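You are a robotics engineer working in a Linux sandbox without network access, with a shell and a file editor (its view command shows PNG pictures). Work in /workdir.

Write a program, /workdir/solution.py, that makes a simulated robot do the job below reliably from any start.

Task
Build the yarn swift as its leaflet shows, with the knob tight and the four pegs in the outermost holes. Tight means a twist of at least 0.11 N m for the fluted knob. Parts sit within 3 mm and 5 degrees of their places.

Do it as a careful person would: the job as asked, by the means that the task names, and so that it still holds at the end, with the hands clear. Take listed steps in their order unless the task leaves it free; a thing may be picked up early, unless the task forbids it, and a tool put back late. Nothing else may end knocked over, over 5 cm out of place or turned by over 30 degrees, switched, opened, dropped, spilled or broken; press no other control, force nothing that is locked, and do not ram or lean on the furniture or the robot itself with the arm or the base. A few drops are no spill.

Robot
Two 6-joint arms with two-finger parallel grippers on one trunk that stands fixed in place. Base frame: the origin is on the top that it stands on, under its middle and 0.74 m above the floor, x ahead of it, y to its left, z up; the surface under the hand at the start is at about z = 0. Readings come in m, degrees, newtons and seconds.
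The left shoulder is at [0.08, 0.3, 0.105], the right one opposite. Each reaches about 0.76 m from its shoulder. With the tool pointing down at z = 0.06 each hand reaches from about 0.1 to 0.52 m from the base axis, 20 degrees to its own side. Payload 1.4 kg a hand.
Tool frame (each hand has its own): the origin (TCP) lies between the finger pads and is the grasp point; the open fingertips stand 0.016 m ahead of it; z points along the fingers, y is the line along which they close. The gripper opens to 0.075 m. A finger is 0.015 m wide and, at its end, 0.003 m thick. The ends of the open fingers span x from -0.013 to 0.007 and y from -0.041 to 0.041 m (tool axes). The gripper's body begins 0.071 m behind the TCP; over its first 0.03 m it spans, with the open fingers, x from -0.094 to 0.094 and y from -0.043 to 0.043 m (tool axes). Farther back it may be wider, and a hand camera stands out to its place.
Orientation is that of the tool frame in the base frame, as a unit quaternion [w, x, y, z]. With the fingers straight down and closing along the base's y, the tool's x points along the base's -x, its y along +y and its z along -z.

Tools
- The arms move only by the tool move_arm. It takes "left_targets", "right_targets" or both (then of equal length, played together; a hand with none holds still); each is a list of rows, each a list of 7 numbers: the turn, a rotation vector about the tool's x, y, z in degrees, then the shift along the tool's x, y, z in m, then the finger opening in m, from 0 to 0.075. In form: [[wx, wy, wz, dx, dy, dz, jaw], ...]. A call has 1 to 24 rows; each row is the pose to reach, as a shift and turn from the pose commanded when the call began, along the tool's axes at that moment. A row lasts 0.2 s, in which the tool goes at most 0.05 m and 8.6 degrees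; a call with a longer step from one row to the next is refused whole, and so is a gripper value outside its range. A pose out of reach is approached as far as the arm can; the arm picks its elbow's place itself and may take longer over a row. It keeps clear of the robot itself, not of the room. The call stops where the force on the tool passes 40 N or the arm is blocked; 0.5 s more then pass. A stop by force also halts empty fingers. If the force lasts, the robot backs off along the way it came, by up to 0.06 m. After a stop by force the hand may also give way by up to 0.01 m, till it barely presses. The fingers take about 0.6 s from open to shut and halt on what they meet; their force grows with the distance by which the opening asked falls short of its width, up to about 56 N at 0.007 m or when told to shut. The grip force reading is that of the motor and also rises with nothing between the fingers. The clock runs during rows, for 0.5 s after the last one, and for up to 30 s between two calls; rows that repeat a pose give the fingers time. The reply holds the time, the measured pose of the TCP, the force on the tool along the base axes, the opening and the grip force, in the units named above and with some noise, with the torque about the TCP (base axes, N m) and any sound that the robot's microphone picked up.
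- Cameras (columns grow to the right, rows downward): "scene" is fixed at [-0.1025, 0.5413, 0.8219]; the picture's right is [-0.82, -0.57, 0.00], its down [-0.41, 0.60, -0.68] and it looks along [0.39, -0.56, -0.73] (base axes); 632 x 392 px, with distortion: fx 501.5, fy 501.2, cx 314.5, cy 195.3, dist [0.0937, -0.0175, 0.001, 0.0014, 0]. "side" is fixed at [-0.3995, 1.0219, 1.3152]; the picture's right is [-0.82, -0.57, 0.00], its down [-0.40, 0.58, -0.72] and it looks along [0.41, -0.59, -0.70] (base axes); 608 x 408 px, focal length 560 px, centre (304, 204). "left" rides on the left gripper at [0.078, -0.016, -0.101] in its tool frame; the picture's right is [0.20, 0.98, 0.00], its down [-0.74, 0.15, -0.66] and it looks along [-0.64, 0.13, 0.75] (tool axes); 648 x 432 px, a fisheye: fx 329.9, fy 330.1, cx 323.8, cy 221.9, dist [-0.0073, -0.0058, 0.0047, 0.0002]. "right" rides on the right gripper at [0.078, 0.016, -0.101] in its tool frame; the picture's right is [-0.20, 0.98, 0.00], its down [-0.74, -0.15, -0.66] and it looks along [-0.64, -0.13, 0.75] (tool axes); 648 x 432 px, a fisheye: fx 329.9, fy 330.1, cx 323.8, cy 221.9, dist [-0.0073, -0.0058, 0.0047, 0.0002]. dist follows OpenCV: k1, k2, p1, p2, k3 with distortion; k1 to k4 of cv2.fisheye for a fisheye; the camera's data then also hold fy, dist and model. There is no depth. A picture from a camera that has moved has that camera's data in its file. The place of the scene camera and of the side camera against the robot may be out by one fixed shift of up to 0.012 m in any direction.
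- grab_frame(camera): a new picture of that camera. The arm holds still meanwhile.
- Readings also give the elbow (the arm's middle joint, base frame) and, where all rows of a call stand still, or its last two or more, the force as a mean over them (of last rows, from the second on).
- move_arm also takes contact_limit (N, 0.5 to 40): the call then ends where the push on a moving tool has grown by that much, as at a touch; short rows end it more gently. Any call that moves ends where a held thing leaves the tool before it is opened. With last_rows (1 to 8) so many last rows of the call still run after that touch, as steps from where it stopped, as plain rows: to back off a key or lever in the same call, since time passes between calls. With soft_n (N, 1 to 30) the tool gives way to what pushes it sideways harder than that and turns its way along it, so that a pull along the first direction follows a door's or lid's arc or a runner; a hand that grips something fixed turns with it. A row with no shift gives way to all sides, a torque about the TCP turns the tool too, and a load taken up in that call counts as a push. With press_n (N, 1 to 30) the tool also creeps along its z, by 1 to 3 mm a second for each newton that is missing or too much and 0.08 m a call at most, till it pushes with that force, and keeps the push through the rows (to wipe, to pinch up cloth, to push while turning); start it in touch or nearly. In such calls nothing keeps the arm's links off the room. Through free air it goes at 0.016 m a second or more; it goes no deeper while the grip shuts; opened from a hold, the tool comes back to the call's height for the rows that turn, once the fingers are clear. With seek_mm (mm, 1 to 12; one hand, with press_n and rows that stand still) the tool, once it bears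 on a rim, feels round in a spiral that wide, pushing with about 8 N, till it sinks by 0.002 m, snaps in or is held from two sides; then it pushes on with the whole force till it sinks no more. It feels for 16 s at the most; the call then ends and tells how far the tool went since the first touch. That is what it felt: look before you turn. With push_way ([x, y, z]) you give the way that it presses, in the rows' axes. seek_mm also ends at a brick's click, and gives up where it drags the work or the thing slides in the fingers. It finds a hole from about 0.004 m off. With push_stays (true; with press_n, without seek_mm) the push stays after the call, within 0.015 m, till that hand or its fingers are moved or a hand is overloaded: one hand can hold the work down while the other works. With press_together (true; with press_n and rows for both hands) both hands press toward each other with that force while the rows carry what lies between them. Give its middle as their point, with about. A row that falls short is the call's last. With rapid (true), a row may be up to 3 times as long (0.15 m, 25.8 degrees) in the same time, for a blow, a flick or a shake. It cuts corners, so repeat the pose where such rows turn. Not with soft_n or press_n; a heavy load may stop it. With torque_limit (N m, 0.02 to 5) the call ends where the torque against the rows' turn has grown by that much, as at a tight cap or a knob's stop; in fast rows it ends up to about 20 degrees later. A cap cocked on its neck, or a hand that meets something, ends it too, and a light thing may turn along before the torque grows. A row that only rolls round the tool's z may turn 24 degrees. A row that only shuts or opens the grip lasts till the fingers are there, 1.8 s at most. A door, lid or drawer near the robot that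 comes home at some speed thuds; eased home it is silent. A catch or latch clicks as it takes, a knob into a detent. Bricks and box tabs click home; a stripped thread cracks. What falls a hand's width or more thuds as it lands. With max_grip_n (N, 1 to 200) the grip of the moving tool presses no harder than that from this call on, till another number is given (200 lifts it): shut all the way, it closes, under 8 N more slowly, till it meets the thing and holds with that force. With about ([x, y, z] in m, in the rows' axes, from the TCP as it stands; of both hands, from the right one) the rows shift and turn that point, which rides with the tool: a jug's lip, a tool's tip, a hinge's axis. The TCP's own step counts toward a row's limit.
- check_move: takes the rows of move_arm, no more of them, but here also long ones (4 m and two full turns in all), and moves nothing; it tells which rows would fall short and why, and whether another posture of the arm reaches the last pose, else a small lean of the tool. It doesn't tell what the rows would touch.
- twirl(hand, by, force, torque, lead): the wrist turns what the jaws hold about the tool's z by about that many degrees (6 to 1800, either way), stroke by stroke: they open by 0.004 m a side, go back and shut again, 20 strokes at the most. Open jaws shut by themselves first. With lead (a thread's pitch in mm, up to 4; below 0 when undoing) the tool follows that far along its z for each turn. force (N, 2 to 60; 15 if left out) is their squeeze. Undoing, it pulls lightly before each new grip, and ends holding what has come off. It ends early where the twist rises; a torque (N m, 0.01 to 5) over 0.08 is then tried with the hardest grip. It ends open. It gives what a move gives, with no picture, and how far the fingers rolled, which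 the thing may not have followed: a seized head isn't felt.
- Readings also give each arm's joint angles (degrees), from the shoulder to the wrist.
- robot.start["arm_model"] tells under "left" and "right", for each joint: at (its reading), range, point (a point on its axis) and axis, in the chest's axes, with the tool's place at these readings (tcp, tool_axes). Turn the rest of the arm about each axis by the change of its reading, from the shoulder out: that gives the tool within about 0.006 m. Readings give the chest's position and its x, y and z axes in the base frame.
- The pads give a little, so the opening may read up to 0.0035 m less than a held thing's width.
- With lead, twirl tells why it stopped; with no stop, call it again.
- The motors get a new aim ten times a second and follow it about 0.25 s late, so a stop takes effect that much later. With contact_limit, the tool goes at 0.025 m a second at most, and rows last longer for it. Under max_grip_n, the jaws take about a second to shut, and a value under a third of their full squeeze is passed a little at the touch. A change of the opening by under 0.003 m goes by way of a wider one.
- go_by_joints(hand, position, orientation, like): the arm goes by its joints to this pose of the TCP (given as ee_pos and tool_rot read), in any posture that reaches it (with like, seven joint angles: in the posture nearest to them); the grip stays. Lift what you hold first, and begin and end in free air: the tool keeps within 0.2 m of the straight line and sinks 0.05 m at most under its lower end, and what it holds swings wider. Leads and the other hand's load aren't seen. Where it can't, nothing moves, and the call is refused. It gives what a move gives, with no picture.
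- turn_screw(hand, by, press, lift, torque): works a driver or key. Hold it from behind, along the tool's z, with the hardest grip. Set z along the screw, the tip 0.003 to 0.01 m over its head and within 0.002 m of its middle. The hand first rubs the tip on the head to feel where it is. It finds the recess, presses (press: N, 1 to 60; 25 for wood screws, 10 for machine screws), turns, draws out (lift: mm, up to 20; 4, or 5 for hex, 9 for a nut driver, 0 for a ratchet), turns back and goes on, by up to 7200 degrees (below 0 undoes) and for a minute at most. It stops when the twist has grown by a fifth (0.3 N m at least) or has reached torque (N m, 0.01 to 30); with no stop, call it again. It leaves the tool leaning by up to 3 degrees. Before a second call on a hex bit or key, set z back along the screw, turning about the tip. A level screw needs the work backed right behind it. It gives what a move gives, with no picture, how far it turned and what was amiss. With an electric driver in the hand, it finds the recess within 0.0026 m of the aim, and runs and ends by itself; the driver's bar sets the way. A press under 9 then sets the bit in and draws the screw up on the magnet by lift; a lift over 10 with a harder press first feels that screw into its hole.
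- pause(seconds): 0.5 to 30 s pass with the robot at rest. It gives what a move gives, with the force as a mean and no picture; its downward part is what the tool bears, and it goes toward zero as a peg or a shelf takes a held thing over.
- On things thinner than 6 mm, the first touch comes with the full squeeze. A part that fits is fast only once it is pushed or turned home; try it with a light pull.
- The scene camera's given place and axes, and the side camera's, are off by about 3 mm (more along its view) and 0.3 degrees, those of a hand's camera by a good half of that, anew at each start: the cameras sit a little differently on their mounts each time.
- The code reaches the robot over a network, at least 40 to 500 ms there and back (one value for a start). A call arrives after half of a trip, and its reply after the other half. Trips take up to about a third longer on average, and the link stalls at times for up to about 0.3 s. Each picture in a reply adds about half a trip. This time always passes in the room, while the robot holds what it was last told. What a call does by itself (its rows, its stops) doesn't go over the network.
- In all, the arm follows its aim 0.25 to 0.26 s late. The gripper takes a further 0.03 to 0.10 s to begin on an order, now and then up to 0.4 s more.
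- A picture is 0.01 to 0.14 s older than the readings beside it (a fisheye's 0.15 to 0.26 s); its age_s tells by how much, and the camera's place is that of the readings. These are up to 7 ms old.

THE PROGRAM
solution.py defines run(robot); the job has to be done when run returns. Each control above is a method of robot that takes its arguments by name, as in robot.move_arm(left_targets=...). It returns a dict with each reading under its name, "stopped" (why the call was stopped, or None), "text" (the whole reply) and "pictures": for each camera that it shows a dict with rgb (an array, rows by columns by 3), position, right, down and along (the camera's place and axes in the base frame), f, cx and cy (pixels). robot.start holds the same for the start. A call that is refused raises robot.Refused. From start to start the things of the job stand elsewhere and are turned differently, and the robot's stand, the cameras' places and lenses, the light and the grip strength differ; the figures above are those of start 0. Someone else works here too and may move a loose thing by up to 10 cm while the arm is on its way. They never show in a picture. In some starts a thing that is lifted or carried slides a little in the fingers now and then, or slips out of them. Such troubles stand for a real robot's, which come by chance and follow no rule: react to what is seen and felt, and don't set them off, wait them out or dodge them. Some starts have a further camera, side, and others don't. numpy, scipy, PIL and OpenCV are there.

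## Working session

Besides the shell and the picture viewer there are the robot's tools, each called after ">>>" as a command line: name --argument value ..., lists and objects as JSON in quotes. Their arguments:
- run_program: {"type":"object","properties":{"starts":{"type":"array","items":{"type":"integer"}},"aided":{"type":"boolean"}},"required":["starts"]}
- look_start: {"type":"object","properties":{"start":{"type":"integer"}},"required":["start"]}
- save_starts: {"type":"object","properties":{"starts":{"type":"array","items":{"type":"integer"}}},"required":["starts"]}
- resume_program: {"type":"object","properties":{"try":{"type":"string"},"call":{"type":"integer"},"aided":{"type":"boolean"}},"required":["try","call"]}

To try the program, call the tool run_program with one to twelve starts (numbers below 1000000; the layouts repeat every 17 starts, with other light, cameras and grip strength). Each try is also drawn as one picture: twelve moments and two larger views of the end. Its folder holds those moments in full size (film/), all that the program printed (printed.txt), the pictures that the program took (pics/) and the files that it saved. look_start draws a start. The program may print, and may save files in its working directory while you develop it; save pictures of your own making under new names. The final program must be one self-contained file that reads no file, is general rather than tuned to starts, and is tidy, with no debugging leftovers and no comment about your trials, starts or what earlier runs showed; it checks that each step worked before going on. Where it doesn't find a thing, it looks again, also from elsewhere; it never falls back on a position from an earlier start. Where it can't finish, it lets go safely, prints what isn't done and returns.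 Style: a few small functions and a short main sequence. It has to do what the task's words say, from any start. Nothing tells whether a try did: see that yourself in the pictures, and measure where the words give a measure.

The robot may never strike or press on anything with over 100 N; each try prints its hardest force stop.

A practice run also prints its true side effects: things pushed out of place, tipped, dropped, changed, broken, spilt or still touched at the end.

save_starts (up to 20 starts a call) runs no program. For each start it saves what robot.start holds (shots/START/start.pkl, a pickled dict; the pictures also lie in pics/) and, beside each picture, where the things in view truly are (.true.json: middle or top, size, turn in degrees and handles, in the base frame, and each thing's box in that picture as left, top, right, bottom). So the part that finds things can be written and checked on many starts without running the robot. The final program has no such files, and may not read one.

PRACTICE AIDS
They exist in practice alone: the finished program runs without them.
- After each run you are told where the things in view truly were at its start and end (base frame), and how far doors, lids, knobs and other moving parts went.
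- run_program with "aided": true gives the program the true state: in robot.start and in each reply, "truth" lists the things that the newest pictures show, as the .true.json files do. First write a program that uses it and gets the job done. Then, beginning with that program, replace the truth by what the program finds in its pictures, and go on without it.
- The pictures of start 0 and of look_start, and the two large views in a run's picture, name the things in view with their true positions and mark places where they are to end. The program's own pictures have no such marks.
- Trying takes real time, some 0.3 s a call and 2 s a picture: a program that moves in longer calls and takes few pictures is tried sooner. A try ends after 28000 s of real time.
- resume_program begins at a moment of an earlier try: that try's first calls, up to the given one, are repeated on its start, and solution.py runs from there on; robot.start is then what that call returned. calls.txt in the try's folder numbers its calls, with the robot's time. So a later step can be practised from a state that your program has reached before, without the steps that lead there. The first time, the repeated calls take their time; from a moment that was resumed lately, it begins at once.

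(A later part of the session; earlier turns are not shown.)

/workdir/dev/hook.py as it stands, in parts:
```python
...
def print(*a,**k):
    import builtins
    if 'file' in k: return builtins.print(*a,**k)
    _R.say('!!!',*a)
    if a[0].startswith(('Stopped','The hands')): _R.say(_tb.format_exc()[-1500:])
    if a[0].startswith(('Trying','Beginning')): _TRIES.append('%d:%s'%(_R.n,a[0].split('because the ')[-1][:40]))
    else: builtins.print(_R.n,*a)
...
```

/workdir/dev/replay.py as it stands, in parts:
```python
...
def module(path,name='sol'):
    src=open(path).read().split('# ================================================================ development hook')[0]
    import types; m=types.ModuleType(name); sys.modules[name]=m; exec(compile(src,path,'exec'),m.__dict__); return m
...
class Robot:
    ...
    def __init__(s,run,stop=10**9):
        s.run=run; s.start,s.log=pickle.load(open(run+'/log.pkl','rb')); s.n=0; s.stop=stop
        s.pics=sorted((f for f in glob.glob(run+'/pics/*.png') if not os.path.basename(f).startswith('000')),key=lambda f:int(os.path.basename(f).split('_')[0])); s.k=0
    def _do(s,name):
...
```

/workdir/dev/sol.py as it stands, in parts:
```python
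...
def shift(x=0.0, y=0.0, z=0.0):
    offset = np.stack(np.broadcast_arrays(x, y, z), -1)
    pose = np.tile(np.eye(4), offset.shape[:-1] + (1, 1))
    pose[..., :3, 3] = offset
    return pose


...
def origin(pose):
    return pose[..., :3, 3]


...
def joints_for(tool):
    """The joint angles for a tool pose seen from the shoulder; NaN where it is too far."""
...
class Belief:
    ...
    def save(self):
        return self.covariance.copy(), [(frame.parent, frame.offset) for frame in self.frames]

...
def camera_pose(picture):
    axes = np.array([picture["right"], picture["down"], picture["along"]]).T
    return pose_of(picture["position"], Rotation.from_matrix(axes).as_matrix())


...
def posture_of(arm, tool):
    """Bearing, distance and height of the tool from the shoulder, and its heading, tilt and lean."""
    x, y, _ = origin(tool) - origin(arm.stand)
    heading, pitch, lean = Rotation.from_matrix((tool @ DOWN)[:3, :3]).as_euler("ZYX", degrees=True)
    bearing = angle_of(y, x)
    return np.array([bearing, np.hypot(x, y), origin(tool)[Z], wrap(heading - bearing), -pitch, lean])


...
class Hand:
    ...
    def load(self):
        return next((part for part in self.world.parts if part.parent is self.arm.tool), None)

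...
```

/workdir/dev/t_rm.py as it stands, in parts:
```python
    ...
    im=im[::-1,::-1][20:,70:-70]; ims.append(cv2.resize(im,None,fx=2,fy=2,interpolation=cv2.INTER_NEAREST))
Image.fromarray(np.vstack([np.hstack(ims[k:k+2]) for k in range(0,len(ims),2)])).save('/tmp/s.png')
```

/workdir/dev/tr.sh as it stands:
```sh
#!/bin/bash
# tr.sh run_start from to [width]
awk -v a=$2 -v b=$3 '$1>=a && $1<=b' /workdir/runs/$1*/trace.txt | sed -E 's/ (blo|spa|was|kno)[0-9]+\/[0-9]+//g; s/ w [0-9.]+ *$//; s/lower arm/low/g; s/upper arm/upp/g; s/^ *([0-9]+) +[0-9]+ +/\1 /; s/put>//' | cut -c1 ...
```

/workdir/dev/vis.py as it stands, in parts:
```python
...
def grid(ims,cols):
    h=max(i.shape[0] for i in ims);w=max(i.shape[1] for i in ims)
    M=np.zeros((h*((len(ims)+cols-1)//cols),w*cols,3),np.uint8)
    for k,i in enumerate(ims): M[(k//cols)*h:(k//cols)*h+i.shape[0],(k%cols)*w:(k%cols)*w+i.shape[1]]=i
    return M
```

>>> run_program --starts '[200,201,202,203,204,205,207,209,212,214,216,227]'

```text
start 200: the program ran to its end; ended at 798 s after 447 calls; force stops 0; side effects: none; picture: runs/044_start200/film.png
truly, at the start (base frame, m): swift foot middle [0.393, -0.25, 0.045], turned 152.0 degrees; thick spacer middle [0.213, -0.246, 0.011], turned -175.0 degrees; nylon washer middle [0.238, -0.149, 0.004], turned -102.0 degrees; lower swift arm middle [0.454, 0.117, 0.01], turned 178.0 degrees; upper swift arm middle [0.24, -0.483, 0.01], turned 0.0 degrees; swift peg middle [0.229, -0.028, 0.072], turned -108.0 degrees; swift peg middle [0.272, -0.042, 0.072], turned -108.0 degrees; swift peg middle [0.314, -0.056, 0.072], turned -108.0 degrees; swift peg middle [0.357, -0.07, 0.072], turned -108.0 degrees; fluted knob middle [0.232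, -0.324, 0.013], turned -167.0 degrees; tulip bloom middle [0.4, 0.25, 0.02], turned -90.0 degrees; tulip bloom middle [0.35, 0.325, 0.02], turned -90.0 degrees; tulip bloom middle [0.45, 0.325, 0.02], turned -90.0 degrees; tulip bloom middle [0.3, 0.25, 0.02], turned -90.0 degrees; tulip bloom middle [0.25, 0.325, 0.02], turned -90.0 degrees; leaflet middle [0.633, -0.217, 0.133], turned -87.0 degrees
truly, at the end (base frame, m): swift foot middle [0.358, -0.276, 0.045], turned 148.0 degrees; thick spacer middle [0.357, -0.276, 0.037], turned -166.0 degrees; nylon washer middle [0.358, -0.276, 0.072], turned -117.0 degrees; lower swift arm middle [0.358, -0.276, 0.058], turned 149.0 degrees; upper swift arm middle [0.358, -0.276, 0.058], turned 60.0 degrees; swift peg middle [0.529, -0.379, 0.116], turned -136.0 degrees; swift peg middle [0.256, -0.448, 0.116], turned -135.0 degrees; swift peg middle [0.186, -0.173, 0.116], turned -76.0 degrees; swift peg middle [0.459, -0.103, 0.116], turned -106.0 degrees; fluted knob middle [0.358, -0.276, 0.09], turned 147.0 degrees; soil pad middle [0.245, 0.55, 0.026], turned -90.0 degrees; tulip bloom middle [0.25, 0.325, 0.02], turned -90.0 degrees; clay planter middle [0.37, 0.55, 0.023], turned -90.0 degrees; tulip bloom middle [0.35, 0.325, 0.02], turned -90.0 degrees; crochet toadstool middle [0.235, 0.775, 0.04], turned -90.0 degrees; tulip stem middle [0.276, 0.773, 0.074], turned -90.0 degrees
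The yarn swift is built.

start 201: the program ran to its end; ended at 813 s after 404 calls; force stops 0; side effects: none; picture: runs/044_start201/film.png
truly, at the start (base frame, m): swift foot middle [0.327, -0.169, 0.045], turned -79.0 degrees; thick spacer middle [0.175, -0.193, 0.011], turned 64.0 degrees; nylon washer middle [0.446, -0.333, 0.004], turned -169.0 degrees; lower swift arm middle [0.357, 0.14, 0.01], turned -1.0 degrees; upper swift arm middle [0.435, -0.492, 0.01], turned -168.0 degrees; swift peg middle [0.119, 0.002, 0.072], turned -100.0 degrees; swift peg middle [0.163, -0.006, 0.072], turned -100.0 degrees; swift peg middle [0.207, -0.014, 0.072], turned -100.0 degrees; swift peg middle [0.251, -0.022, 0.072], turned -100.0 degrees; fluted knob middle [0.332, -0.328, 0.013], turned 163.0 degrees; tulip bloom middle [0.35, 0.3, 0.02], turned -90.0 degrees; tulip bloom middle [0.4, 0.375, 0.02], turned -90.0 degrees; tulip bloom middle [0.3, 0.375, 0.02], turned -90.0 degrees; tulip bloom middle [0.25, 0.3, 0.02], turned -90.0 degrees; tulip bloom middle [0.2, 0.375, 0.02], turned -90.0 degrees; leaflet middle [0.603, -0.17, 0.133], turned -90.0 degrees
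truly, at the end (base frame, m): swift foot middle [0.327, -0.169, 0.045], turned -79.0 degrees; thick spacer middle [0.327, -0.169, 0.037], turned 78.0 degrees; nylon washer middle [0.326, -0.169, 0.072], turned 173.0 degrees; lower swift arm middle [0.327, -0.168, 0.058], turned -36.0 degrees; upper swift arm middle [0.327, -0.168, 0.058], turned -127.0 degrees; swift peg middle [0.489, -0.286, 0.116], turned 142.0 degrees; swift peg middle [0.447, -0.008, 0.116], turned -50.0 degrees; swift peg middle [0.207, -0.328, 0.116], turned -142.0 degrees; swift peg middle [0.165, -0.05, 0.116], turned -128.0 degrees; fluted knob middle [0.327, -0.169, 0.09], turned 163.0 degrees; tulip bloom middle [0.2, 0.375, 0.02], turned -90.0 degrees; tulip bloom middle [0.3, 0.375, 0.02], turned -90.0 degrees; tulip bloom middle [0.25, 0.3, 0.02], turned -90.0 degrees; tulip bloom middle [0.35, 0.3, 0.02], turned -90.0 degrees; soil pad middle [0.195, 0.6, 0.026], turned -90.0 degrees; tulip bloom middle [0.4, 0.375, 0.02], turned -90.0 degrees
The yarn swift is built.

start 202: the program ran to its end; ended at 720 s after 424 calls; force stops 0; side effects: none; picture: runs/044_start202/film.png
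truly, at the start (base frame, m): swift foot middle [0.185, 0.145, 0.045], turned 7.0 degrees; thick spacer middle [0.126, -0.016, 0.011], turned -162.0 degrees; nylon washer middle [0.283, -0.002, 0.004], turned 9.0 degrees; lower swift arm middle [0.314, 0.492, 0.01], turned -5.0 degrees; upper swift arm middle [0.483, -0.152, 0.01], turned -177.0 degrees; swift peg middle [0.356, 0.253, 0.072], turned -65.0 degrees; swift peg middle [0.397, 0.273, 0.072], turned -65.0 degrees; swift peg middle [0.437, 0.292, 0.072], turned -65.0 degrees; swift peg middle [0.478, 0.311, 0.072], turned -65.0 degrees; fluted knob middle [0.405, 0.091, 0.013], turned -126.0 degrees; tulip bloom middle [0.3, 0.65, 0.02], turned -90.0 degrees; tulip bloom middle [0.25, 0.725, 0.02], turned -90.0 degrees; tulip bloom middle [0.4, 0.65, 0.02], turned -90.0 degrees; tulip bloom middle [0.35, 0.725, 0.02], turned -90.0 degrees; peg block middle [0.417, 0.282, 0.012], turned -65.0 degrees; tulip bloom middle [0.45, 0.725, 0.02], turned -90.0 degrees
truly, at the end (base frame, m): swift foot middle [0.186, 0.145, 0.045], turned 4.0 degrees; thick spacer middle [0.186, 0.145, 0.037], turned -167.0 degrees; nylon washer middle [0.186, 0.145, 0.072], turned -2.0 degrees; lower swift arm middle [0.186, 0.146, 0.058], turned -10.0 degrees; upper swift arm middle [0.186, 0.146, 0.058], turned -101.0 degrees; swift peg middle [0.224, 0.342, 0.116], turned -86.0 degrees; swift peg middle [0.383, 0.11, 0.116], turned -55.0 degrees; swift peg middle [-0.011, 0.181, 0.116], turned -145.0 degrees; swift peg middle [0.148, -0.05, 0.116], turned -116.0 degrees; fluted knob middle [0.186, 0.145, 0.09], turned -138.0 degrees; tulip bloom middle [0.3, 0.65, 0.02], turned -90.0 degrees; tulip bloom middle [0.25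, 0.725, 0.02], turned -90.0 degrees; tulip bloom middle [0.4, 0.65, 0.02], turned -90.0 degrees; tulip bloom middle [0.35, 0.725, 0.02], turned -90.0 degrees; peg block middle [0.416, 0.282, 0.012], turned -65.0 degrees; tulip bloom middle [0.45, 0.725, 0.02], turned -90.0 degrees
The yarn swift is built.

start 203: the program ran to its end; ended at 948 s after 428 calls; force stops 0; side effects: none; picture: runs/044_start203/film.png
truly, at the start (base frame, m): swift foot middle [0.291, -0.123, 0.045], turned -119.0 degrees; thick spacer middle [0.345, -0.508, 0.011], turned -61.0 degrees; nylon washer middle [0.121, -0.2, 0.004], turned 161.0 degrees; lower swift arm middle [0.377, 0.182, 0.01], turned 178.0 degrees; upper swift arm middle [0.32, -0.395, 0.01], turned -1.0 degrees; swift peg middle [0.186, 0.082, 0.072], turned -101.0 degrees; swift peg middle [0.231, 0.074, 0.072], turned -101.0 degrees; swift peg middle [0.275, 0.065, 0.072], turned -101.0 degrees; swift peg middle [0.319, 0.057, 0.072], turned -101.0 degrees; fluted knob middle [0.245, -0.279, 0.013], turned -6.0 degrees; tulip bloom middle [0.3, 0.35, 0.02], turned -90.0 degrees; tulip bloom middle [0.35, 0.425, 0.02], turned -90.0 degrees; leaflet middle [0.516, -0.116, 0.133], turned -90.0 degrees; tulip bloom middle [0.25, 0.425, 0.02], turned -90.0 degrees; tulip bloom middle [0.2, 0.35, 0.02], turned -90.0 degrees; peg block middle [0.253, 0.07, 0.012], turned -101.0 degrees
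truly, at the end (base frame, m): swift foot middle [0.195, -0.053, 0.045], turned -114.0 degrees; thick spacer middle [0.194, -0.053, 0.037], turned -46.0 degrees; nylon washer middle [0.195, -0.053, 0.072], turned -169.0 degrees; lower swift arm middle [0.195, -0.052, 0.058], turned 110.0 degrees; upper swift arm middle [0.195, -0.052, 0.058], turned 20.0 degrees; swift peg middle [0.125, 0.135, 0.116], turned -145.0 degrees; swift peg middle [0.265, -0.239, 0.116], turned -115.0 degrees; swift peg middle [0.383, 0.016, 0.116], turned -101.0 degrees; swift peg middle [0.007, -0.121, 0.116], turned -39.0 degrees; fluted knob middle [0.195, -0.053, 0.09], turned -11.0 degrees; tulip bloom middle [0.15, 0.425, 0.02], turned -90.0 degrees; tulip bloom middle [0.25, 0.425, 0.02], turned -90.0 degrees; soil pad middle [0.145, 0.65, 0.026], turned -90.0 degrees; tulip bloom middle [0.2, 0.35, 0.02], turned -90.0 degrees; tulip bloom middle [0.35, 0.425, 0.02], turned -90.0 degrees; tulip bloom middle [0.3, 0.35, 0.02], turned -90.0 degrees
The yarn swift is built.

start 204: the program ran to its end; ended at 831 s after 389 calls; force stops 0; side effects: none; picture: runs/044_start204/film.png
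truly, at the start (base frame, m): swift foot middle [0.279, -0.151, 0.045], turned 93.0 degrees; thick spacer middle [0.135, -0.175, 0.011], turned -39.0 degrees; nylon washer middle [0.151, -0.067, 0.004], turned 127.0 degrees; lower swift arm middle [0.444, 0.27, 0.01], turned 180.0 degrees; upper swift arm middle [0.389, -0.4, 0.01], turned -168.0 degrees; swift peg middle [0.124, 0.064, 0.072], turned -92.0 degrees; swift peg middle [0.169, 0.063, 0.072], turned -92.0 degrees; swift peg middle [0.214, 0.062, 0.072], turned -92.0 degrees; swift peg middle [0.259, 0.06, 0.072], turned -92.0 degrees; fluted knob middle [0.437, -0.215, 0.013], turned -81.0 degrees; tulip bloom middle [0.35, 0.4, 0.02], turned -90.0 degrees; tulip bloom middle [0.4, 0.475, 0.02], turned -90.0 degrees; tulip bloom middle [0.25, 0.4, 0.02], turned -90.0 degrees; tulip bloom middle [0.3, 0.475, 0.02], turned -90.0 degrees; tulip bloom middle [0.2, 0.475, 0.02], turned -90.0 degrees; leaflet middle [0.601, -0.067, 0.133], turned -90.0 degrees
truly, at the end (base frame, m): swift foot middle [0.279, -0.15, 0.045], turned 92.0 degrees; thick spacer middle [0.278, -0.151, 0.037], turned -42.0 degrees; nylon washer middle [0.279, -0.151, 0.072], turned 137.0 degrees; lower swift arm middle [0.279, -0.151, 0.058], turned 92.0 degrees; upper swift arm middle [0.279, -0.151, 0.058], turned -179.0 degrees; swift peg middle [0.273, 0.049, 0.116], turned -72.0 degrees; swift peg middle [0.284, -0.35, 0.116], turned -135.0 degrees; swift peg middle [0.478, -0.147, 0.116], turned 167.0 degrees; swift peg middle [0.079, -0.154, 0.116], turned -165.0 degrees; fluted knob middle [0.279, -0.15, 0.09], turned -48.0 degrees; tulip bloom middle [0.2, 0.475, 0.02], turned -90.0 degrees; tulip bloom middle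 [0.25, 0.4, 0.02], turned -90.0 degrees; tulip bloom middle [0.3, 0.475, 0.02], turned -90.0 degrees; tulip bloom middle [0.35, 0.4, 0.02], turned -90.0 degrees; soil pad middle [0.195, 0.7, 0.026], turned -90.0 degrees; tulip bloom middle [0.4, 0.475, 0.02], turned -90.0 degrees
The yarn swift is built.

start 205: the program ran to its end; ended at 856 s after 490 calls; force stops 0; side effects: none; picture: runs/044_start205/film.png
truly, at the start (base frame, m): swift foot middle [0.409, -0.296, 0.045], turned -7.0 degrees; thick spacer middle [0.169, -0.431, 0.011], turned 58.0 degrees; nylon washer middle [0.29, -0.471, 0.004], turned -108.0 degrees; lower swift arm middle [0.308, -0.024, 0.01], turned 2.0 degrees; upper swift arm middle [0.227, -0.532, 0.01], turned 179.0 degrees; swift peg middle [0.182, -0.151, 0.072], turned -89.0 degrees; swift peg middle [0.227, -0.15, 0.072], turned -89.0 degrees; swift peg middle [0.272, -0.15, 0.072], turned -89.0 degrees; swift peg middle [0.317, -0.149, 0.072], turned -89.0 degrees; fluted knob middle [0.279, -0.343, 0.013], turned 45.0 degrees; tulip bloom middle [0.35, 0.225, 0.02], turned -90.0 degrees; tulip bloom middle [0.45, 0.225, 0.02], turned -90.0 degrees; tulip bloom middle [0.4, 0.15, 0.02], turned -90.0 degrees; clay planter middle [0.37, 0.45, 0.023], turned -90.0 degrees; tulip bloom middle [0.25, 0.225, 0.02], turned -90.0 degrees; tulip bloom middle [0.3, 0.15, 0.02], turned -90.0 degrees
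truly, at the end (base frame, m): swift foot middle [0.372, -0.367, 0.045], turned -4.0 degrees; thick spacer middle [0.373, -0.367, 0.037], turned 60.0 degrees; nylon washer middle [0.372, -0.367, 0.072], turned -68.0 degrees; lower swift arm middle [0.372, -0.367, 0.058], turned -56.0 degrees; upper swift arm middle [0.372, -0.367, 0.058], turned -147.0 degrees; swift peg middle [0.541, -0.26, 0.116], turned -102.0 degrees; swift peg middle [0.484, -0.534, 0.116], turned -86.0 degrees; swift peg middle [0.204, -0.475, 0.116], turned 168.0 degrees; swift peg middle [0.261, -0.201, 0.116], turned -87.0 degrees; fluted knob middle [0.372, -0.367, 0.09], turned 46.0 degrees; soil pad middle [0.245, 0.45, 0.026], turned -90.0 degrees; crochet toadstool middle [0.235, 0.675, 0.04], turned -90.0 degrees; tulip stem middle [0.276, 0.673, 0.074], turned -90.0 degrees; tulip stem middle [0.321, 0.674, 0.074], turned -90.0 degrees; clay planter middle [0.37, 0.45, 0.023], turned -90.0 degrees; tulip stem middle [0.359, 0.676, 0.074], turned -90.0 degrees
Trying again, because the spacer is not where it was.
Beginning the step anew, because no hand can bring the spacer to its place.
The yarn swift is built.

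start 207: the program ran to its end; ended at 885 s after 459 calls; force stops 0; side effects: none; picture: runs/044_start207/film.png
truly, at the start (base frame, m): swift foot middle [0.346, 0.014, 0.045], turned 105.0 degrees; thick spacer middle [0.164, -0.011, 0.011], turned 8.0 degrees; nylon washer middle [0.156, 0.152, 0.004], turned -91.0 degrees; lower swift arm middle [0.5, 0.386, 0.01], turned -167.0 degrees; upper swift arm middle [0.356, -0.223, 0.01], turned -2.0 degrees; swift peg middle [0.235, 0.161, 0.072], turned -76.0 degrees; swift peg middle [0.279, 0.172, 0.072], turned -76.0 degrees; swift peg middle [0.323, 0.183, 0.072], turned -76.0 degrees; swift peg middle [0.366, 0.193, 0.072], turned -76.0 degrees; fluted knob middle [0.497, 0.27, 0.013], turned -127.0 degrees; peg block middle [0.301, 0.177, 0.012], turned -76.0 degrees; tulip bloom middle [0.4, 0.55, 0.02], turned -90.0 degrees; tulip bloom middle [0.3, 0.55, 0.02], turned -90.0 degrees; leaflet middle [0.644, 0.08, 0.133], turned -90.0 degrees; tulip bloom middle [0.35, 0.625, 0.02], turned -90.0 degrees; tulip bloom middle [0.45, 0.625, 0.02], turned -90.0 degrees
truly, at the end (base frame, m): swift foot middle [0.358, -0.003, 0.045], turned 110.0 degrees; thick spacer middle [0.357, -0.002, 0.037], turned 12.0 degrees; nylon washer middle [0.358, -0.003, 0.072], turned -115.0 degrees; lower swift arm middle [0.358, -0.003, 0.058], turned 138.0 degrees; upper swift arm middle [0.358, -0.003, 0.058], turned 49.0 degrees; swift peg middle [0.49, 0.147, 0.116], turned -27.0 degrees; swift peg middle [0.507, -0.136, 0.116], turned -102.0 degrees; swift peg middle [0.208, 0.13, 0.116], turned -116.0 degrees; swift peg middle [0.225, -0.153, 0.116], turned -117.0 degrees; fluted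 knob middle [0.358, -0.003, 0.09], turned -151.0 degrees; tulip bloom middle [0.3, 0.55, 0.02], turned -90.0 degrees; tulip bloom middle [0.25, 0.625, 0.02], turned -90.0 degrees; tulip bloom middle [0.35, 0.625, 0.02], turned -90.0 degrees; tulip bloom middle [0.4, 0.55, 0.02], turned -90.0 degrees; tulip bloom middle [0.45, 0.625, 0.02], turned -90.0 degrees; peg block middle [0.299, 0.177, 0.012], turned -76.0 degrees
The yarn swift is built.

start 209: the program ran to its end; ended at 958 s after 506 calls; force stops 0; side effects: none; picture: runs/044_start209/film.png
truly, at the start (base frame, m): swift foot middle [0.261, -0.03, 0.045], turned -18.0 degrees; thick spacer middle [0.415, -0.093, 0.011], turned 52.0 degrees; nylon washer middle [0.483, -0.123, 0.004], turned 105.0 degrees; lower swift arm middle [0.139, 0.237, 0.01], turned 45.0 degrees; upper swift arm middle [0.488, -0.244, 0.01], turned 51.0 degrees; swift peg middle [0.138, 0.065, 0.072], turned -36.0 degrees; swift peg middle [0.165, 0.101, 0.072], turned -36.0 degrees; swift peg middle [0.192, 0.137, 0.072], turned -36.0 degrees; swift peg middle [0.218, 0.173, 0.072], turned -36.0 degrees; fluted knob middle [0.365, -0.225, 0.013], turned 35.0 degrees; leaflet middle [0.492, 0.157, 0.133], turned -38.0 degrees; peg block middle [0.178, 0.119, 0.012], turned -36.0 degrees; tulip bloom middle [0.0, 0.354, 0.02], turned -45.0 degrees; tulip bloom middle [-0.018, 0.442, 0.02], turned -45.0 degrees; tulip bloom middle [-0.071, 0.283, 0.02], turned -45.0 degrees; tulip bloom middle [-0.088, 0.371, 0.02], turned -45.0 degrees
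truly, at the end (base frame, m): swift foot middle [0.27, -0.061, 0.045], turned -15.0 degrees; thick spacer middle [0.269, -0.061, 0.037], turned 54.0 degrees; nylon washer middle [0.27, -0.061, 0.072], turned 82.0 degrees; lower swift arm middle [0.27, -0.061, 0.058], turned -2.0 degrees; upper swift arm middle [0.27, -0.061, 0.058], turned 89.0 degrees; swift peg middle [0.275, 0.139, 0.116], turned -36.0 degrees; swift peg middle [0.47, -0.066, 0.116], turned -42.0 degrees; swift peg middle [0.265, -0.261, 0.116], turned -46.0 degrees; swift peg middle [0.07, -0.055, 0.116], turned -107.0 degrees; fluted knob middle [0.27, -0.061, 0.09], turned 33.0 degrees; tulip bloom middle [-0.018, 0.442, 0.02], turned -45.0 degrees; tulip bloom middle [0.0, 0.354, 0.02], turned -45.0 degrees; tulip bloom middle [-0.088, 0.371, 0.02], turned -45.0 degrees; tulip bloom middle [-0.071, 0.283, 0.02], turned -45.0 degrees; leaflet middle [-0.05, 0.727, 0.133], turned -45.0 degrees; peg block middle [0.178, 0.119, 0.012], turned -36.0 degrees
Trying again, because the left arm was stopped (left hand out of reach, approached as far as the arm can).
Trying again, because the left arm was stopped (left hand out of reach, approached as far as the arm can).
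Trying again, because the left arm was stopped (left hand out of reach, approached as far as the arm can).
Trying again, because the left arm was stopped (left hand out of reach, approached as far as the arm can).
Trying again, because the left arm was stopped (left hand out of reach, approached as far as the arm can).
Trying again, because the left arm was stopped (left hand out of reach, approached as far as the arm can).
Trying again, because the left arm was stopped (left hand out of reach, approached as far as the arm can).
Trying again, because the left arm was stopped (left hand out of reach, approached as far as the arm can).
Trying again, because the left arm was stopped (left hand out of reach, approached as far as the arm can).
Beginning the step anew, because the lower arm could not be put in its place.
The yarn swift is built.

start 212: the program ran to its end; ended at 784 s after 437 calls; force stops 0; side effects: none; picture: runs/044_start212/film.png
truly, at the start (base frame, m): swift foot middle [0.324, -0.116, 0.045], turned 5.0 degrees; thick spacer middle [0.192, -0.181, 0.011], turned -3.0 degrees; nylon washer middle [0.113, -0.172, 0.004], turned 112.0 degrees; lower swift arm middle [0.333, 0.189, 0.01], turned 8.0 degrees; upper swift arm middle [0.391, -0.39, 0.01], turned 4.0 degrees; swift peg middle [0.281, 0.06, 0.072], turned -98.0 degrees; swift peg middle [0.326, 0.054, 0.072], turned -98.0 degrees; swift peg middle [0.37, 0.048, 0.072], turned -98.0 degrees; swift peg middle [0.415, 0.041, 0.072], turned -98.0 degrees; fluted knob middle [0.312, -0.283, 0.013], turned -67.0 degrees; tulip bloom middle [0.4, 0.35, 0.02], turned -90.0 degrees; tulip bloom middle [0.3, 0.35, 0.02], turned -90.0 degrees; tulip bloom middle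 [0.35, 0.425, 0.02], turned -90.0 degrees; tulip bloom middle [0.45, 0.425, 0.02], turned -90.0 degrees; tulip bloom middle [0.25, 0.425, 0.02], turned -90.0 degrees; leaflet middle [0.595, -0.122, 0.133], turned -90.0 degrees
truly, at the end (base frame, m): swift foot middle [0.324, -0.116, 0.045], turned 5.0 degrees; thick spacer middle [0.324, -0.116, 0.037], turned 12.0 degrees; nylon washer middle [0.324, -0.116, 0.072], turned 110.0 degrees; lower swift arm middle [0.324, -0.116, 0.058], turned -44.0 degrees; upper swift arm middle [0.324, -0.116, 0.058], turned 45.0 degrees; swift peg middle [0.182, -0.257, 0.116], turned -150.0 degrees; swift peg middle [0.466, 0.025, 0.116], turned -89.0 degrees; swift peg middle [0.468, -0.255, 0.116], turned -120.0 degrees; swift peg middle [0.181, 0.023, 0.116], turned -104.0 degrees; fluted knob middle [0.324, -0.116, 0.09], turned -60.0 degrees; tulip bloom middle [0.25, 0.425, 0.02], turned -90.0 degrees; soil pad middle [0.245, 0.65, 0.026], turned -90.0 degrees; tulip bloom middle [0.35, 0.425, 0.02], turned -90.0 degrees; tulip bloom middle [0.3, 0.35, 0.02], turned -90.0 degrees; clay planter middle [0.37, 0.65, 0.023], turned -90.0 degrees; tulip bloom middle [0.4, 0.35, 0.02], turned -90.0 degrees
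The yarn swift is built.

start 214: the program ran to its end; ended at 882 s after 465 calls; force stops 0; side effects: none; picture: runs/044_start214/film.png
truly, at the start (base frame, m): swift foot middle [0.405, 0.001, 0.045], turned -12.0 degrees; thick spacer middle [0.324, -0.194, 0.011], turned -100.0 degrees; nylon washer middle [0.24, 0.002, 0.004], turned -131.0 degrees; lower swift arm middle [0.366, 0.294, 0.01], turned -8.0 degrees; upper swift arm middle [0.414, -0.366, 0.01], turned 0.0 degrees; swift peg middle [0.306, 0.154, 0.072], turned -90.0 degrees; swift peg middle [0.351, 0.153, 0.072], turned -90.0 degrees; swift peg middle [0.396, 0.153, 0.072], turned -90.0 degrees; swift peg middle [0.441, 0.153, 0.072], turned -90.0 degrees; fluted knob middle [0.403, -0.2, 0.013], turned 136.0 degrees; peg block middle [0.374, 0.153, 0.012], turned -90.0 degrees; tulip bloom middle [0.4, 0.45, 0.02], turned -90.0 degrees; tulip bloom middle [0.3, 0.45, 0.02], turned -90.0 degrees; tulip bloom middle [0.35, 0.525, 0.02], turned -90.0 degrees; tulip bloom middle [0.45, 0.525, 0.02], turned -90.0 degrees; tulip bloom middle [0.25, 0.525, 0.02], turned -90.0 degrees
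truly, at the end (base frame, m): swift foot middle [0.357, 0.001, 0.045], turned -9.0 degrees; thick spacer middle [0.357, 0.002, 0.037], turned -98.0 degrees; nylon washer middle [0.357, 0.001, 0.072], turned -134.0 degrees; lower swift arm middle [0.357, 0.001, 0.058], turned -41.0 degrees; upper swift arm middle [0.357, 0.001, 0.058], turned 49.0 degrees; swift peg middle [0.508, -0.13, 0.116], turned -115.0 degrees; swift peg middle [0.488, 0.153, 0.116], turned -85.0 degrees; swift peg middle [0.227, -0.151, 0.116], turned -143.0 degrees; swift peg middle [0.206, 0.132, 0.116], turned -117.0 degrees; fluted knob middle [0.357, 0.001, 0.09], turned 141.0 degrees; tulip bloom middle [0.25, 0.525, 0.02], turned -90.0 degrees; tulip bloom middle [0.3, 0.45, 0.02], turned -90.0 degrees; tulip bloom middle [0.35, 0.525, 0.02], turned -90.0 degrees; tulip bloom middle [0.4, 0.45, 0.02], turned -90.0 degrees; soil pad middle [0.245, 0.75, 0.026], turned -90.0 degrees; tulip bloom middle [0.45, 0.525, 0.02], turned -90.0 degrees
The yarn swift is built.

start 216: the program ran to its end; ended at 1125 s after 588 calls; force stops 0; side effects: none; picture: runs/044_start216/film.png
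truly, at the start (base frame, m): swift foot middle [0.36, 0.008, 0.045], turned -95.0 degrees; thick spacer middle [0.157, -0.224, 0.011], turned -46.0 degrees; nylon washer middle [0.434, -0.135, 0.004], turned 9.0 degrees; lower swift arm middle [0.405, 0.302, 0.01], turned -20.0 degrees; upper swift arm middle [0.35, -0.375, 0.01], turned 58.0 degrees; swift peg middle [0.319, 0.155, 0.072], turned -95.0 degrees; swift peg middle [0.364, 0.151, 0.072], turned -95.0 degrees; swift peg middle [0.409, 0.147, 0.072], turned -95.0 degrees; swift peg middle [0.454, 0.143, 0.072], turned -95.0 degrees; fluted knob middle [0.139, -0.079, 0.013], turned -32.0 degrees; tulip bloom middle [0.4, 0.45, 0.02], turned -90.0 degrees; peg block middle [0.386, 0.149, 0.012], turned -95.0 degrees; tulip bloom middle [0.3, 0.45, 0.02], turned -90.0 degrees; tulip bloom middle [0.35, 0.525, 0.02], turned -90.0 degrees; tulip bloom middle [0.45, 0.525, 0.02], turned -90.0 degrees; tulip bloom middle [0.25, 0.525, 0.02], turned -90.0 degrees
truly, at the end (base frame, m): swift foot middle [0.285, 0.03, 0.045], turned -154.0 degrees; thick spacer middle [0.285, 0.03, 0.037], turned -170.0 degrees; nylon washer middle [0.285, 0.031, 0.072], turned 17.0 degrees; lower swift arm middle [0.285, 0.031, 0.058], turned 20.0 degrees; upper swift arm middle [0.285, 0.031, 0.058], turned 110.0 degrees; swift peg middle [0.353, -0.158, 0.116], turned -115.0 degrees; swift peg middle [0.219, 0.22, 0.116], turned -86.0 degrees; swift peg middle [0.098, -0.039, 0.116], turned -115.0 degrees; swift peg middle [0.473, 0.1, 0.116], turned -117.0 degrees; fluted knob middle [0.285, 0.03, 0.09], turned -43.0 degrees; tulip bloom middle [0.25, 0.525, 0.02], turned -90.0 degrees; tulip bloom middle [0.3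, 0.45, 0.02], turned -90.0 degrees; tulip bloom middle [0.35, 0.525, 0.02], turned -90.0 degrees; tulip bloom middle [0.4, 0.45, 0.02], turned -90.0 degrees; soil pad middle [0.245, 0.75, 0.026], turned -90.0 degrees; tulip bloom middle [0.45, 0.525, 0.02], turned -90.0 degrees
Trying again, because the spacer does not go down.
Trying again, because the spacer does not go down.
Trying again, because the spacer does not go down.
The yarn swift is built.

start 227: the program ran to its end; ended at 926 s after 516 calls; force stops 0; side effects: none; picture: runs/044_start227/film.png
truly, at the start (base frame, m): swift foot middle [0.4, 0.031, 0.045], turned 44.0 degrees; thick spacer middle [0.232, 0.11, 0.011], turned -73.0 degrees; nylon washer middle [0.4, -0.23, 0.004], turned 154.0 degrees; lower swift arm middle [0.384, 0.338, 0.01], turned -178.0 degrees; upper swift arm middle [0.25, -0.137, 0.01], turned 4.0 degrees; swift peg middle [0.363, 0.195, 0.072], turned -88.0 degrees; swift peg middle [0.407, 0.197, 0.072], turned -88.0 degrees; swift peg middle [0.452, 0.198, 0.072], turned -88.0 degrees; swift peg middle [0.497, 0.2, 0.072], turned -88.0 degrees; fluted knob middle [0.18, -0.063, 0.013], turned -167.0 degrees; peg block middle [0.43, 0.197, 0.012], turned -88.0 degrees; tulip bloom middle [0.4, 0.55, 0.02], turned -90.0 degrees; tulip bloom middle [0.3, 0.55, 0.02], turned -90.0 degrees; leaflet middle [0.643, 0.057, 0.133], turned -90.0 degrees; tulip bloom middle [0.35, 0.625, 0.02], turned -90.0 degrees; tulip bloom middle [0.45, 0.625, 0.02], turned -90.0 degrees
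truly, at the end (base frame, m): swift foot middle [0.31, 0.063, 0.045], turned 38.0 degrees; thick spacer middle [0.309, 0.064, 0.037], turned -78.0 degrees; nylon washer middle [0.31, 0.064, 0.072], turned 165.0 degrees; lower swift arm middle [0.31, 0.063, 0.058], turned -153.0 degrees; upper swift arm middle [0.31, 0.063, 0.058], turned -64.0 degrees; swift peg middle [0.398, -0.117, 0.116], turned -95.0 degrees; swift peg middle [0.222, 0.242, 0.116], turned -109.0 degrees; swift peg middle [0.488, 0.152, 0.116], turned -48.0 degrees; swift peg middle [0.131, -0.027, 0.116], turned -138.0 degrees; fluted knob middle [0.31, 0.063, 0.09], turned 143.0 degrees; tulip bloom middle [0.3, 0.55, 0.02], turned -90.0 degrees; tulip bloom middle [0.25, 0.625, 0.02], turned -90.0 degrees; tulip bloom middle [0.35, 0.625, 0.02], turned -90.0 degrees; tulip bloom middle [0.4, 0.55, 0.02], turned -90.0 degrees; tulip bloom middle [0.45, 0.625, 0.02], turned -90.0 degrees; soil pad middle [0.245, 0.85, 0.026], turned -90.0 degrees
The yarn swift is built.
```

```bash
cd /workdir/runs/044_start209; cp /workdir/solution.py /workdir/dev/versions/final_v10.py; ls; ls pics | head -5; head -c 1500 calls.txt; echo; grep -n -i 'reach' calls.txt | head -20 | cut -c1-400; cat printed.txt | head -3
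```

```text
calls.txt
film
film.png
pics
printed.txt
solution.py
000_left.json
000_left.png
000_right.json
000_right.png
000_scene.json
1 1.6 s move_arm
2 4.1 s move_arm
3 5.7 s move_arm
4 5.8 s grab_frame
5 7.5 s move_arm
6 7.6 s grab_frame
7 9.7 s move_arm
8 9.8 s grab_frame
9 12.7 s move_arm
10 12.8 s grab_frame
11 17.1 s move_arm
12 17.2 s grab_frame
13 19.4 s move_arm
14 19.4 s grab_frame
15 22.0 s move_arm
16 23.6 s move_arm
17 23.7 s grab_frame
18 25.4 s move_arm
19 25.5 s grab_frame
20 27.7 s move_arm
21 27.8 s grab_frame
22 30.8 s move_arm
23 30.9 s grab_frame
24 35.2 s move_arm
25 35.3 s grab_frame
26 37.4 s move_arm
27 37.5 s grab_frame
28 40.1 s move_arm
29 63.6 s move_arm
30 66.0 s move_arm
31 66.1 s grab_frame
32 67.8 s move_arm
33 67.9 s grab_frame
34 69.6 s move_arm
35 71.0 s move_arm
36 72.4 s move_arm
37 73.8 s move_arm
38 75.7 s move_arm
39 79.1 s move_arm
40 80.3 s move_arm
41 81.8 s move_arm
42 83.6 s move_arm
43 83.7 s grab_frame
44 86.5 s move_arm
45 90.7 s move_arm
46 90.8 s grab_frame
47 92.5 s move_arm
48 92.6 s grab_frame
49 94.5 s move_arm
50 95.9 s move_arm
51 97.3 s move_arm
52 98.8 s move_arm
53 100.2 s move_arm
54 102.0 s move_arm
55 102.2 s grab_frame
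56 105.8 s move_arm
57 106.0 s grab_frame
58 107.5 s move_arm
59 108.9 s move_arm
60 110.3 s move_arm
61 110.5 s grab_frame
62 112.0 s move_arm
63 113.4 s move_arm
64 114.8 s move_arm
65 116.2 s move_arm
66 117.6 s move_arm
67 117.8 s grab_frame
68 119.5 s move_arm
69 119.7 s grab_frame
70 121.4 s move_arm
71 121.5 s grab_frame
72 123.5 s move_arm
73 123.6 s grab_frame
74 125.5 s move_arm
75 125.6 s grab_frame
76 128.1 s move_arm
Trying again, because the left arm was stopped (left hand out of reach, approached as far as the arm can).
Trying again, because the left arm was stopped (left hand out of reach, approached as far as the arm can).
Trying again, because the left arm was stopped (left hand out of reach, approached as far as the arm can).
```

View /workdir/runs/044_start209/film.png

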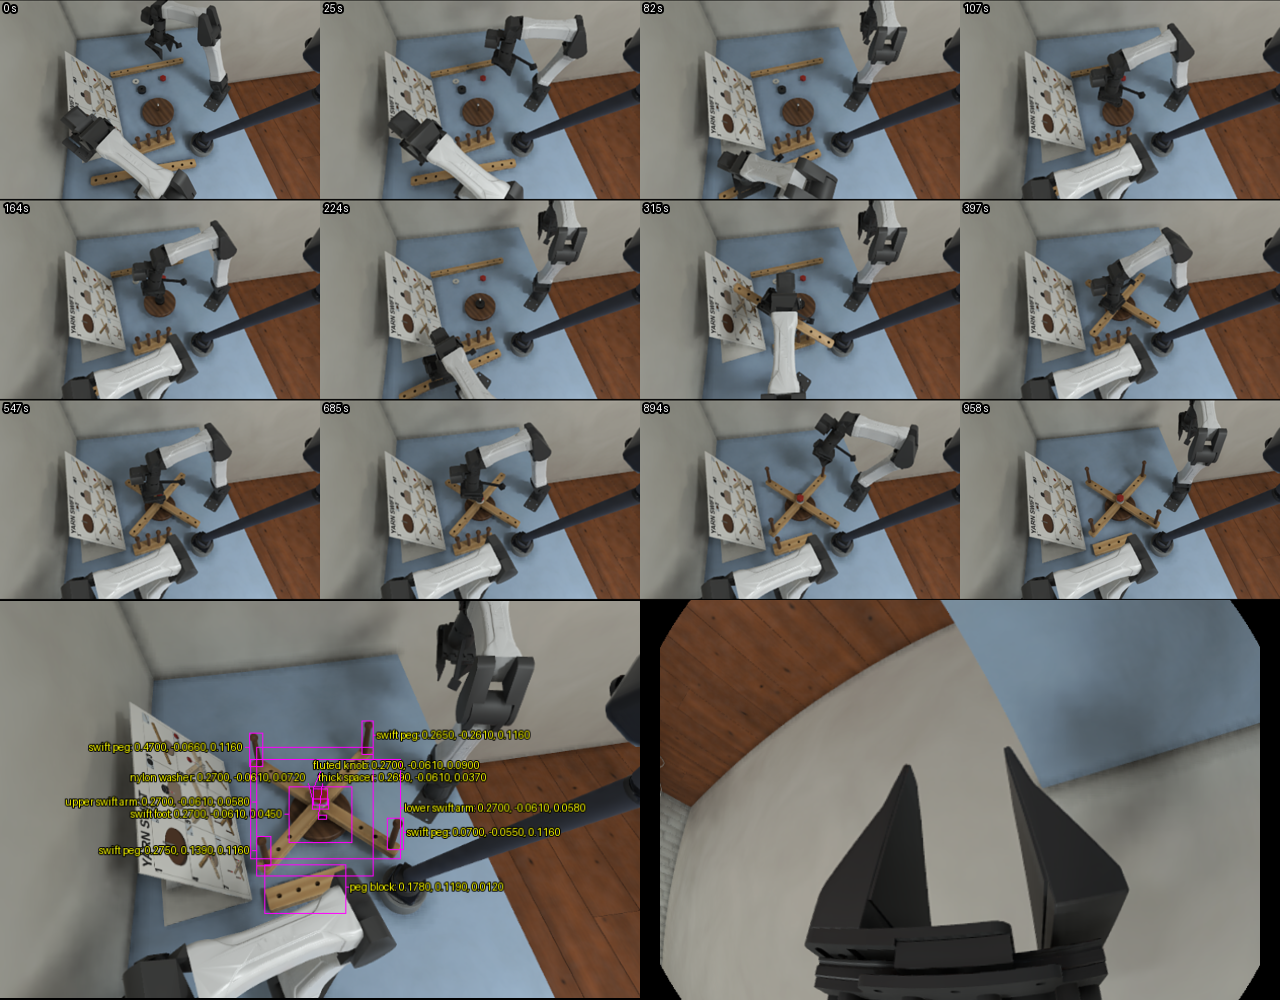

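```bash
cd /workdir/runs/044_start209; awk '$2>165 && $2<330' calls.txt | tr '\n' ';' | sed 's/ s move_arm/m/g; s/ s grab_frame/G/g'; echo; ls pics | grep left.json | tr '\n' ' '; cat pics/$(ls pics | grep left.json | sed -n 12p); ls film; cd /workdir/dev; ./tr.sh 040_start107 60 112 200 | grep -E '===|SITE|!!!|travel'
```

```text
97 166.0m;98 167.2m;99 168.8m;100 170.6m;101 170.7G;102 181.9m;103 184.4m;104 184.5G;105 185.9m;106 187.1m;107 188.8m;108 200.4m;109 200.5G;110 201.7m;111 202.9m;112 204.3m;113 211.4m;114 211.5G;115 212.7m;116 214.0m;117 215.4m;118 223.7m;119 223.8G;120 225.0m;121 226.2m;122 227.6m;123 235.3m;124 235.4G;125 236.6m;126 237.8m;127 239.2m;128 246.2m;129 246.3G;130 247.5m;131 248.7m;132 250.1m;133 257.2m;134 257.4G;135 258.5m;136 259.8m;137 261.2m;138 267.9m;139 268.0G;140 269.1m;141 270.4m;142 272.0m;143 278.3m;144 278.4G;145 279.6m;146 280.8m;147 282.2m;148 290.6m;149 290.7G;150 292.2m;151 292.4G;152 293.9m;153 295.4m;154 297.2m;155 298.6m;156 298.7G;157 310.3m;158 314.5m;159 318.5m;160 318.7G;161 320.3m;162 321.7m;163 323.2m;164 324.6m;165 324.7G;166 329.9m;
000_left.json 005_left.json 007_left.json 009_left.json 012_left.json 014_left.json 017_left.json 038_left.json 040_left.json 053_left.json 125_left.json 131_left.json 137_left.json 143_left.json 148_left.json 154_left.json 160_left.json 166_left.json 171_left.json 177_left.json 179_left.json 185_left.json 190_left.json 195_left.json 199_left.json 201_left.json 203_left.json 205_left.json 209_left.json 445_left.json 447_left.json 455_left.json 457_left.json 462_left.json 471_left.json 473_left.json 477_left.json 520_left.json 522_left.json 528_left.json 530_left.json 538_left.json 545_left.json 548_left.json 550_left.json 554_left.json {"position": [0.1446, 0.1936, 0.1174], "right": [-0.9346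, 0.3549, -0.0261], "down": [0.0994, 0.3308, 0.9384], "along": [0.3416, 0.8745, -0.3443], "f": 329.9, "cx": 323.8, "cy": 221.9, "fy": 330.1, "dist": [-0.0073, -0.0058, 0.0047, 0.0002], "model": "fisheye", "age_s": 0.162}00_0s.png
01_25s.png
02_82s.png
03_107s.png
04_164s.png
05_224s.png
06_315s.png
07_397s.png
08_547s.png
09_685s.png
10_894s.png
11_958s.png
72 SITE 0.02/4 [15.0 -30.0 -0.7]
72 === PICK foot right [262.3 -30.3 0.7] posture [53.16 0.34 0.07 -8.63 9.92 -0.15]
73 r pick>travel 5 tcp [262.9 -30.6 115.2] lag [0.0 -0.2 0.4 -0.4 0.4 -0.1] miss [0.9 -0.6 0.3]
83 === PUT foot right [277.3 -60.3 0.0] posture [47.79 0.32 0.07 -3.84 10.07 0.01]
84 r travel 4 tcp [275.4 -62.7 110.3] lag [-0.1 -3.2 -1.9 0.6 0.3 -0.4] miss [-1.7 -2.0 -4.2]
89 === PICK low left [174.7 268.9 0.0] posture [-1.56 0.13 0.02 61.01 20.01 0.03]
90 r pick>travel>park 18 tcp [175.4 -498.4 200.0] lag [-0.5 -0.2 0.1 -0.3 0.4 -0.5] miss [0.6 1.0 -0.3]
91 l pick>travel 9 tcp [192.2 294.0 69.3] lag [0.9 -0.1 0.4 -0.2 -0.0 0.7] miss [1.2 -2.3 1.3]
99 === PUT low left [274.5 -63.3 48.1] posture [-55.90 0.44 0.07 55.40 19.87 0.25]
100 l travel 17 tcp [183.7 260.6 200.8] lag [0.2 -0.4 -0.7 -0.6 0.6 -0.1] miss [-3.1 -0.7 -6.0]
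101 l travel 17 tcp [258.8 106.6 224.4] lag [0.1 -0.4 -0.6 -1.3 -0.1 0.0] miss [-3.6 4.2 -7.3]
102 l travel 17 tcp [305.9 -61.6 119.0] lag [0.0 -0.4 -0.6 -0.0 -0.4 0.2] miss [-0.4 2.0 -5.0]
```

```bash
cd /workdir/dev; cat > t_clean.py <<'E'
from replay import *
import json
m=module('sol.py'); run=glob.glob('/workdir/runs/'+sys.argv[1]+'*')[0]; ims=[]
fs=sorted(f for f in glob.glob(run+'/pics/*.png') if not os.path.basename(f).startswith('000'))
calls=[l.split() for l in open(run+'/calls.txt') if 'grab' in l]
lo,hi=eval(sys.argv[2]); step=int(sys.argv[3]) if len(sys.argv)>3 else 1
sel=[(c,f) for c,f in zip(calls,fs) if lo<=int(c[0])<=hi]
for i,(c,f) in enumerate(sel):
    j=json.load(open(f[:-3]+'json')); side=1 if 'left' in f else -1
    ax=np.array([[0.2*side,0.98,0],[-0.74,0.15*side,-0.66],[-0.64,0.13*side,0.75]])
    mount=m.camera_pose(dict(position=[0.078,-0.016*side,-0.101],right=ax[0],down=ax[1],along=ax[2]))
    tool=m.camera_pose(j)@m.inv(mount)
    class A: stand=m.shift(0.06,0.3*side,0.105)
    print(c[0],c[1],os.path.basename(f),np.round(1000*m.origin(tool)),np.round(m.posture_of(A,tool),2),np.round(m.joints_for(m.inv(A.stand)@tool)))
    if i%step==0:
        im=np.array(Image.open(f).convert('RGB')); cv2.putText(im,c[0],(5,20),0,0.7,(255,0,255),2); ims.append(cv2.resize(im,None,fx=0.66,fy=0.66))
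save('/tmp/s.png',grid(ims[:12],3))
E
python t_clean.py 044_start209 "(30,160)" 100 | awk '/left/'; python t_clean.py 044_start209 "(104,156)" 1 > /dev/null
```

```text
31 66.1 038_left.png [179. 282.  70.] [-8.55  0.12  0.07 52.73  7.01  2.8 ] [ -3. -30. 138.  69.   7. -47.]
33 67.9 040_left.png [180. 282.  45.] [-8.41  0.12  0.04 52.59  6.97  2.84] [ -3. -29. 144.  63.   7. -47.]
43 83.7 053_left.png [203. 320.  67.] [ 7.93  0.14  0.07 51.1   6.67  2.99] [ 13. -24. 136.  66.   7. -46.]
104 184.5 125_left.png [191. 302.  69.] [ 1.07  0.13  0.07 55.97 28.18  3.7 ] [-17. -36. 142.  70.  28. -74.]
109 200.5 131_left.png [188. 304.  67.] [ 1.73  0.13  0.07 55.2  28.45  4.58] [-18. -36. 142.  70.  29. -75.]
114 211.5 137_left.png [188. 303.  66.] [ 1.31  0.13  0.07 56.12 28.44  4.59] [-18. -35. 142.  70.  29. -76.]
119 223.8 143_left.png [189. 303.  66.] [ 1.4   0.13  0.07 55.63 28.29  4.36] [-18. -35. 142.  70.  28. -75.]
124 235.4 148_left.png [188. 303.  68.] [ 1.49  0.13  0.07 55.64 28.2   4.35] [-17. -36. 142.  70.  28. -75.]
129 246.3 154_left.png [188. 302.  66.] [ 1.02  0.13  0.07 55.97 27.9   4.44] [-17. -35. 142.  70.  28. -75.]
134 257.4 160_left.png [188. 303.  67.] [ 1.4   0.13  0.07 55.62 27.93  4.44] [-17. -35. 142.  70.  28. -74.]
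139 268.0 166_left.png [189. 304.  68.] [ 1.83  0.13  0.07 55.67 28.01  4.31] [-17. -35. 142.  70.  28. -74.]
144 278.4 171_left.png [188. 304.  66.] [ 1.58  0.13  0.07 55.43 28.28  4.25] [-17. -36. 142.  70.  28. -75.]
149 290.7 177_left.png [187. 300.  67.] [-0.11  0.13  0.07 58.04 17.74  4.08] [ -6. -33. 140.  69.  18. -64.]
151 292.4 179_left.png [188. 300.  42.] [-0.2   0.13  0.04 58.08 17.82  3.89] [ -6. -32. 145.  62.  18. -64.]
156 298.7 185_left.png [186. 301.  65.] [ 0.25  0.13  0.06 57.45 17.33  4.53] [ -5. -33. 140.  69.  17. -63.]
160 318.7 190_left.png [307. -46. 115.] [-54.46   0.43   0.12  53.28  16.34   3.74] [-56.  36.  59.  79.  15. -54.]
```

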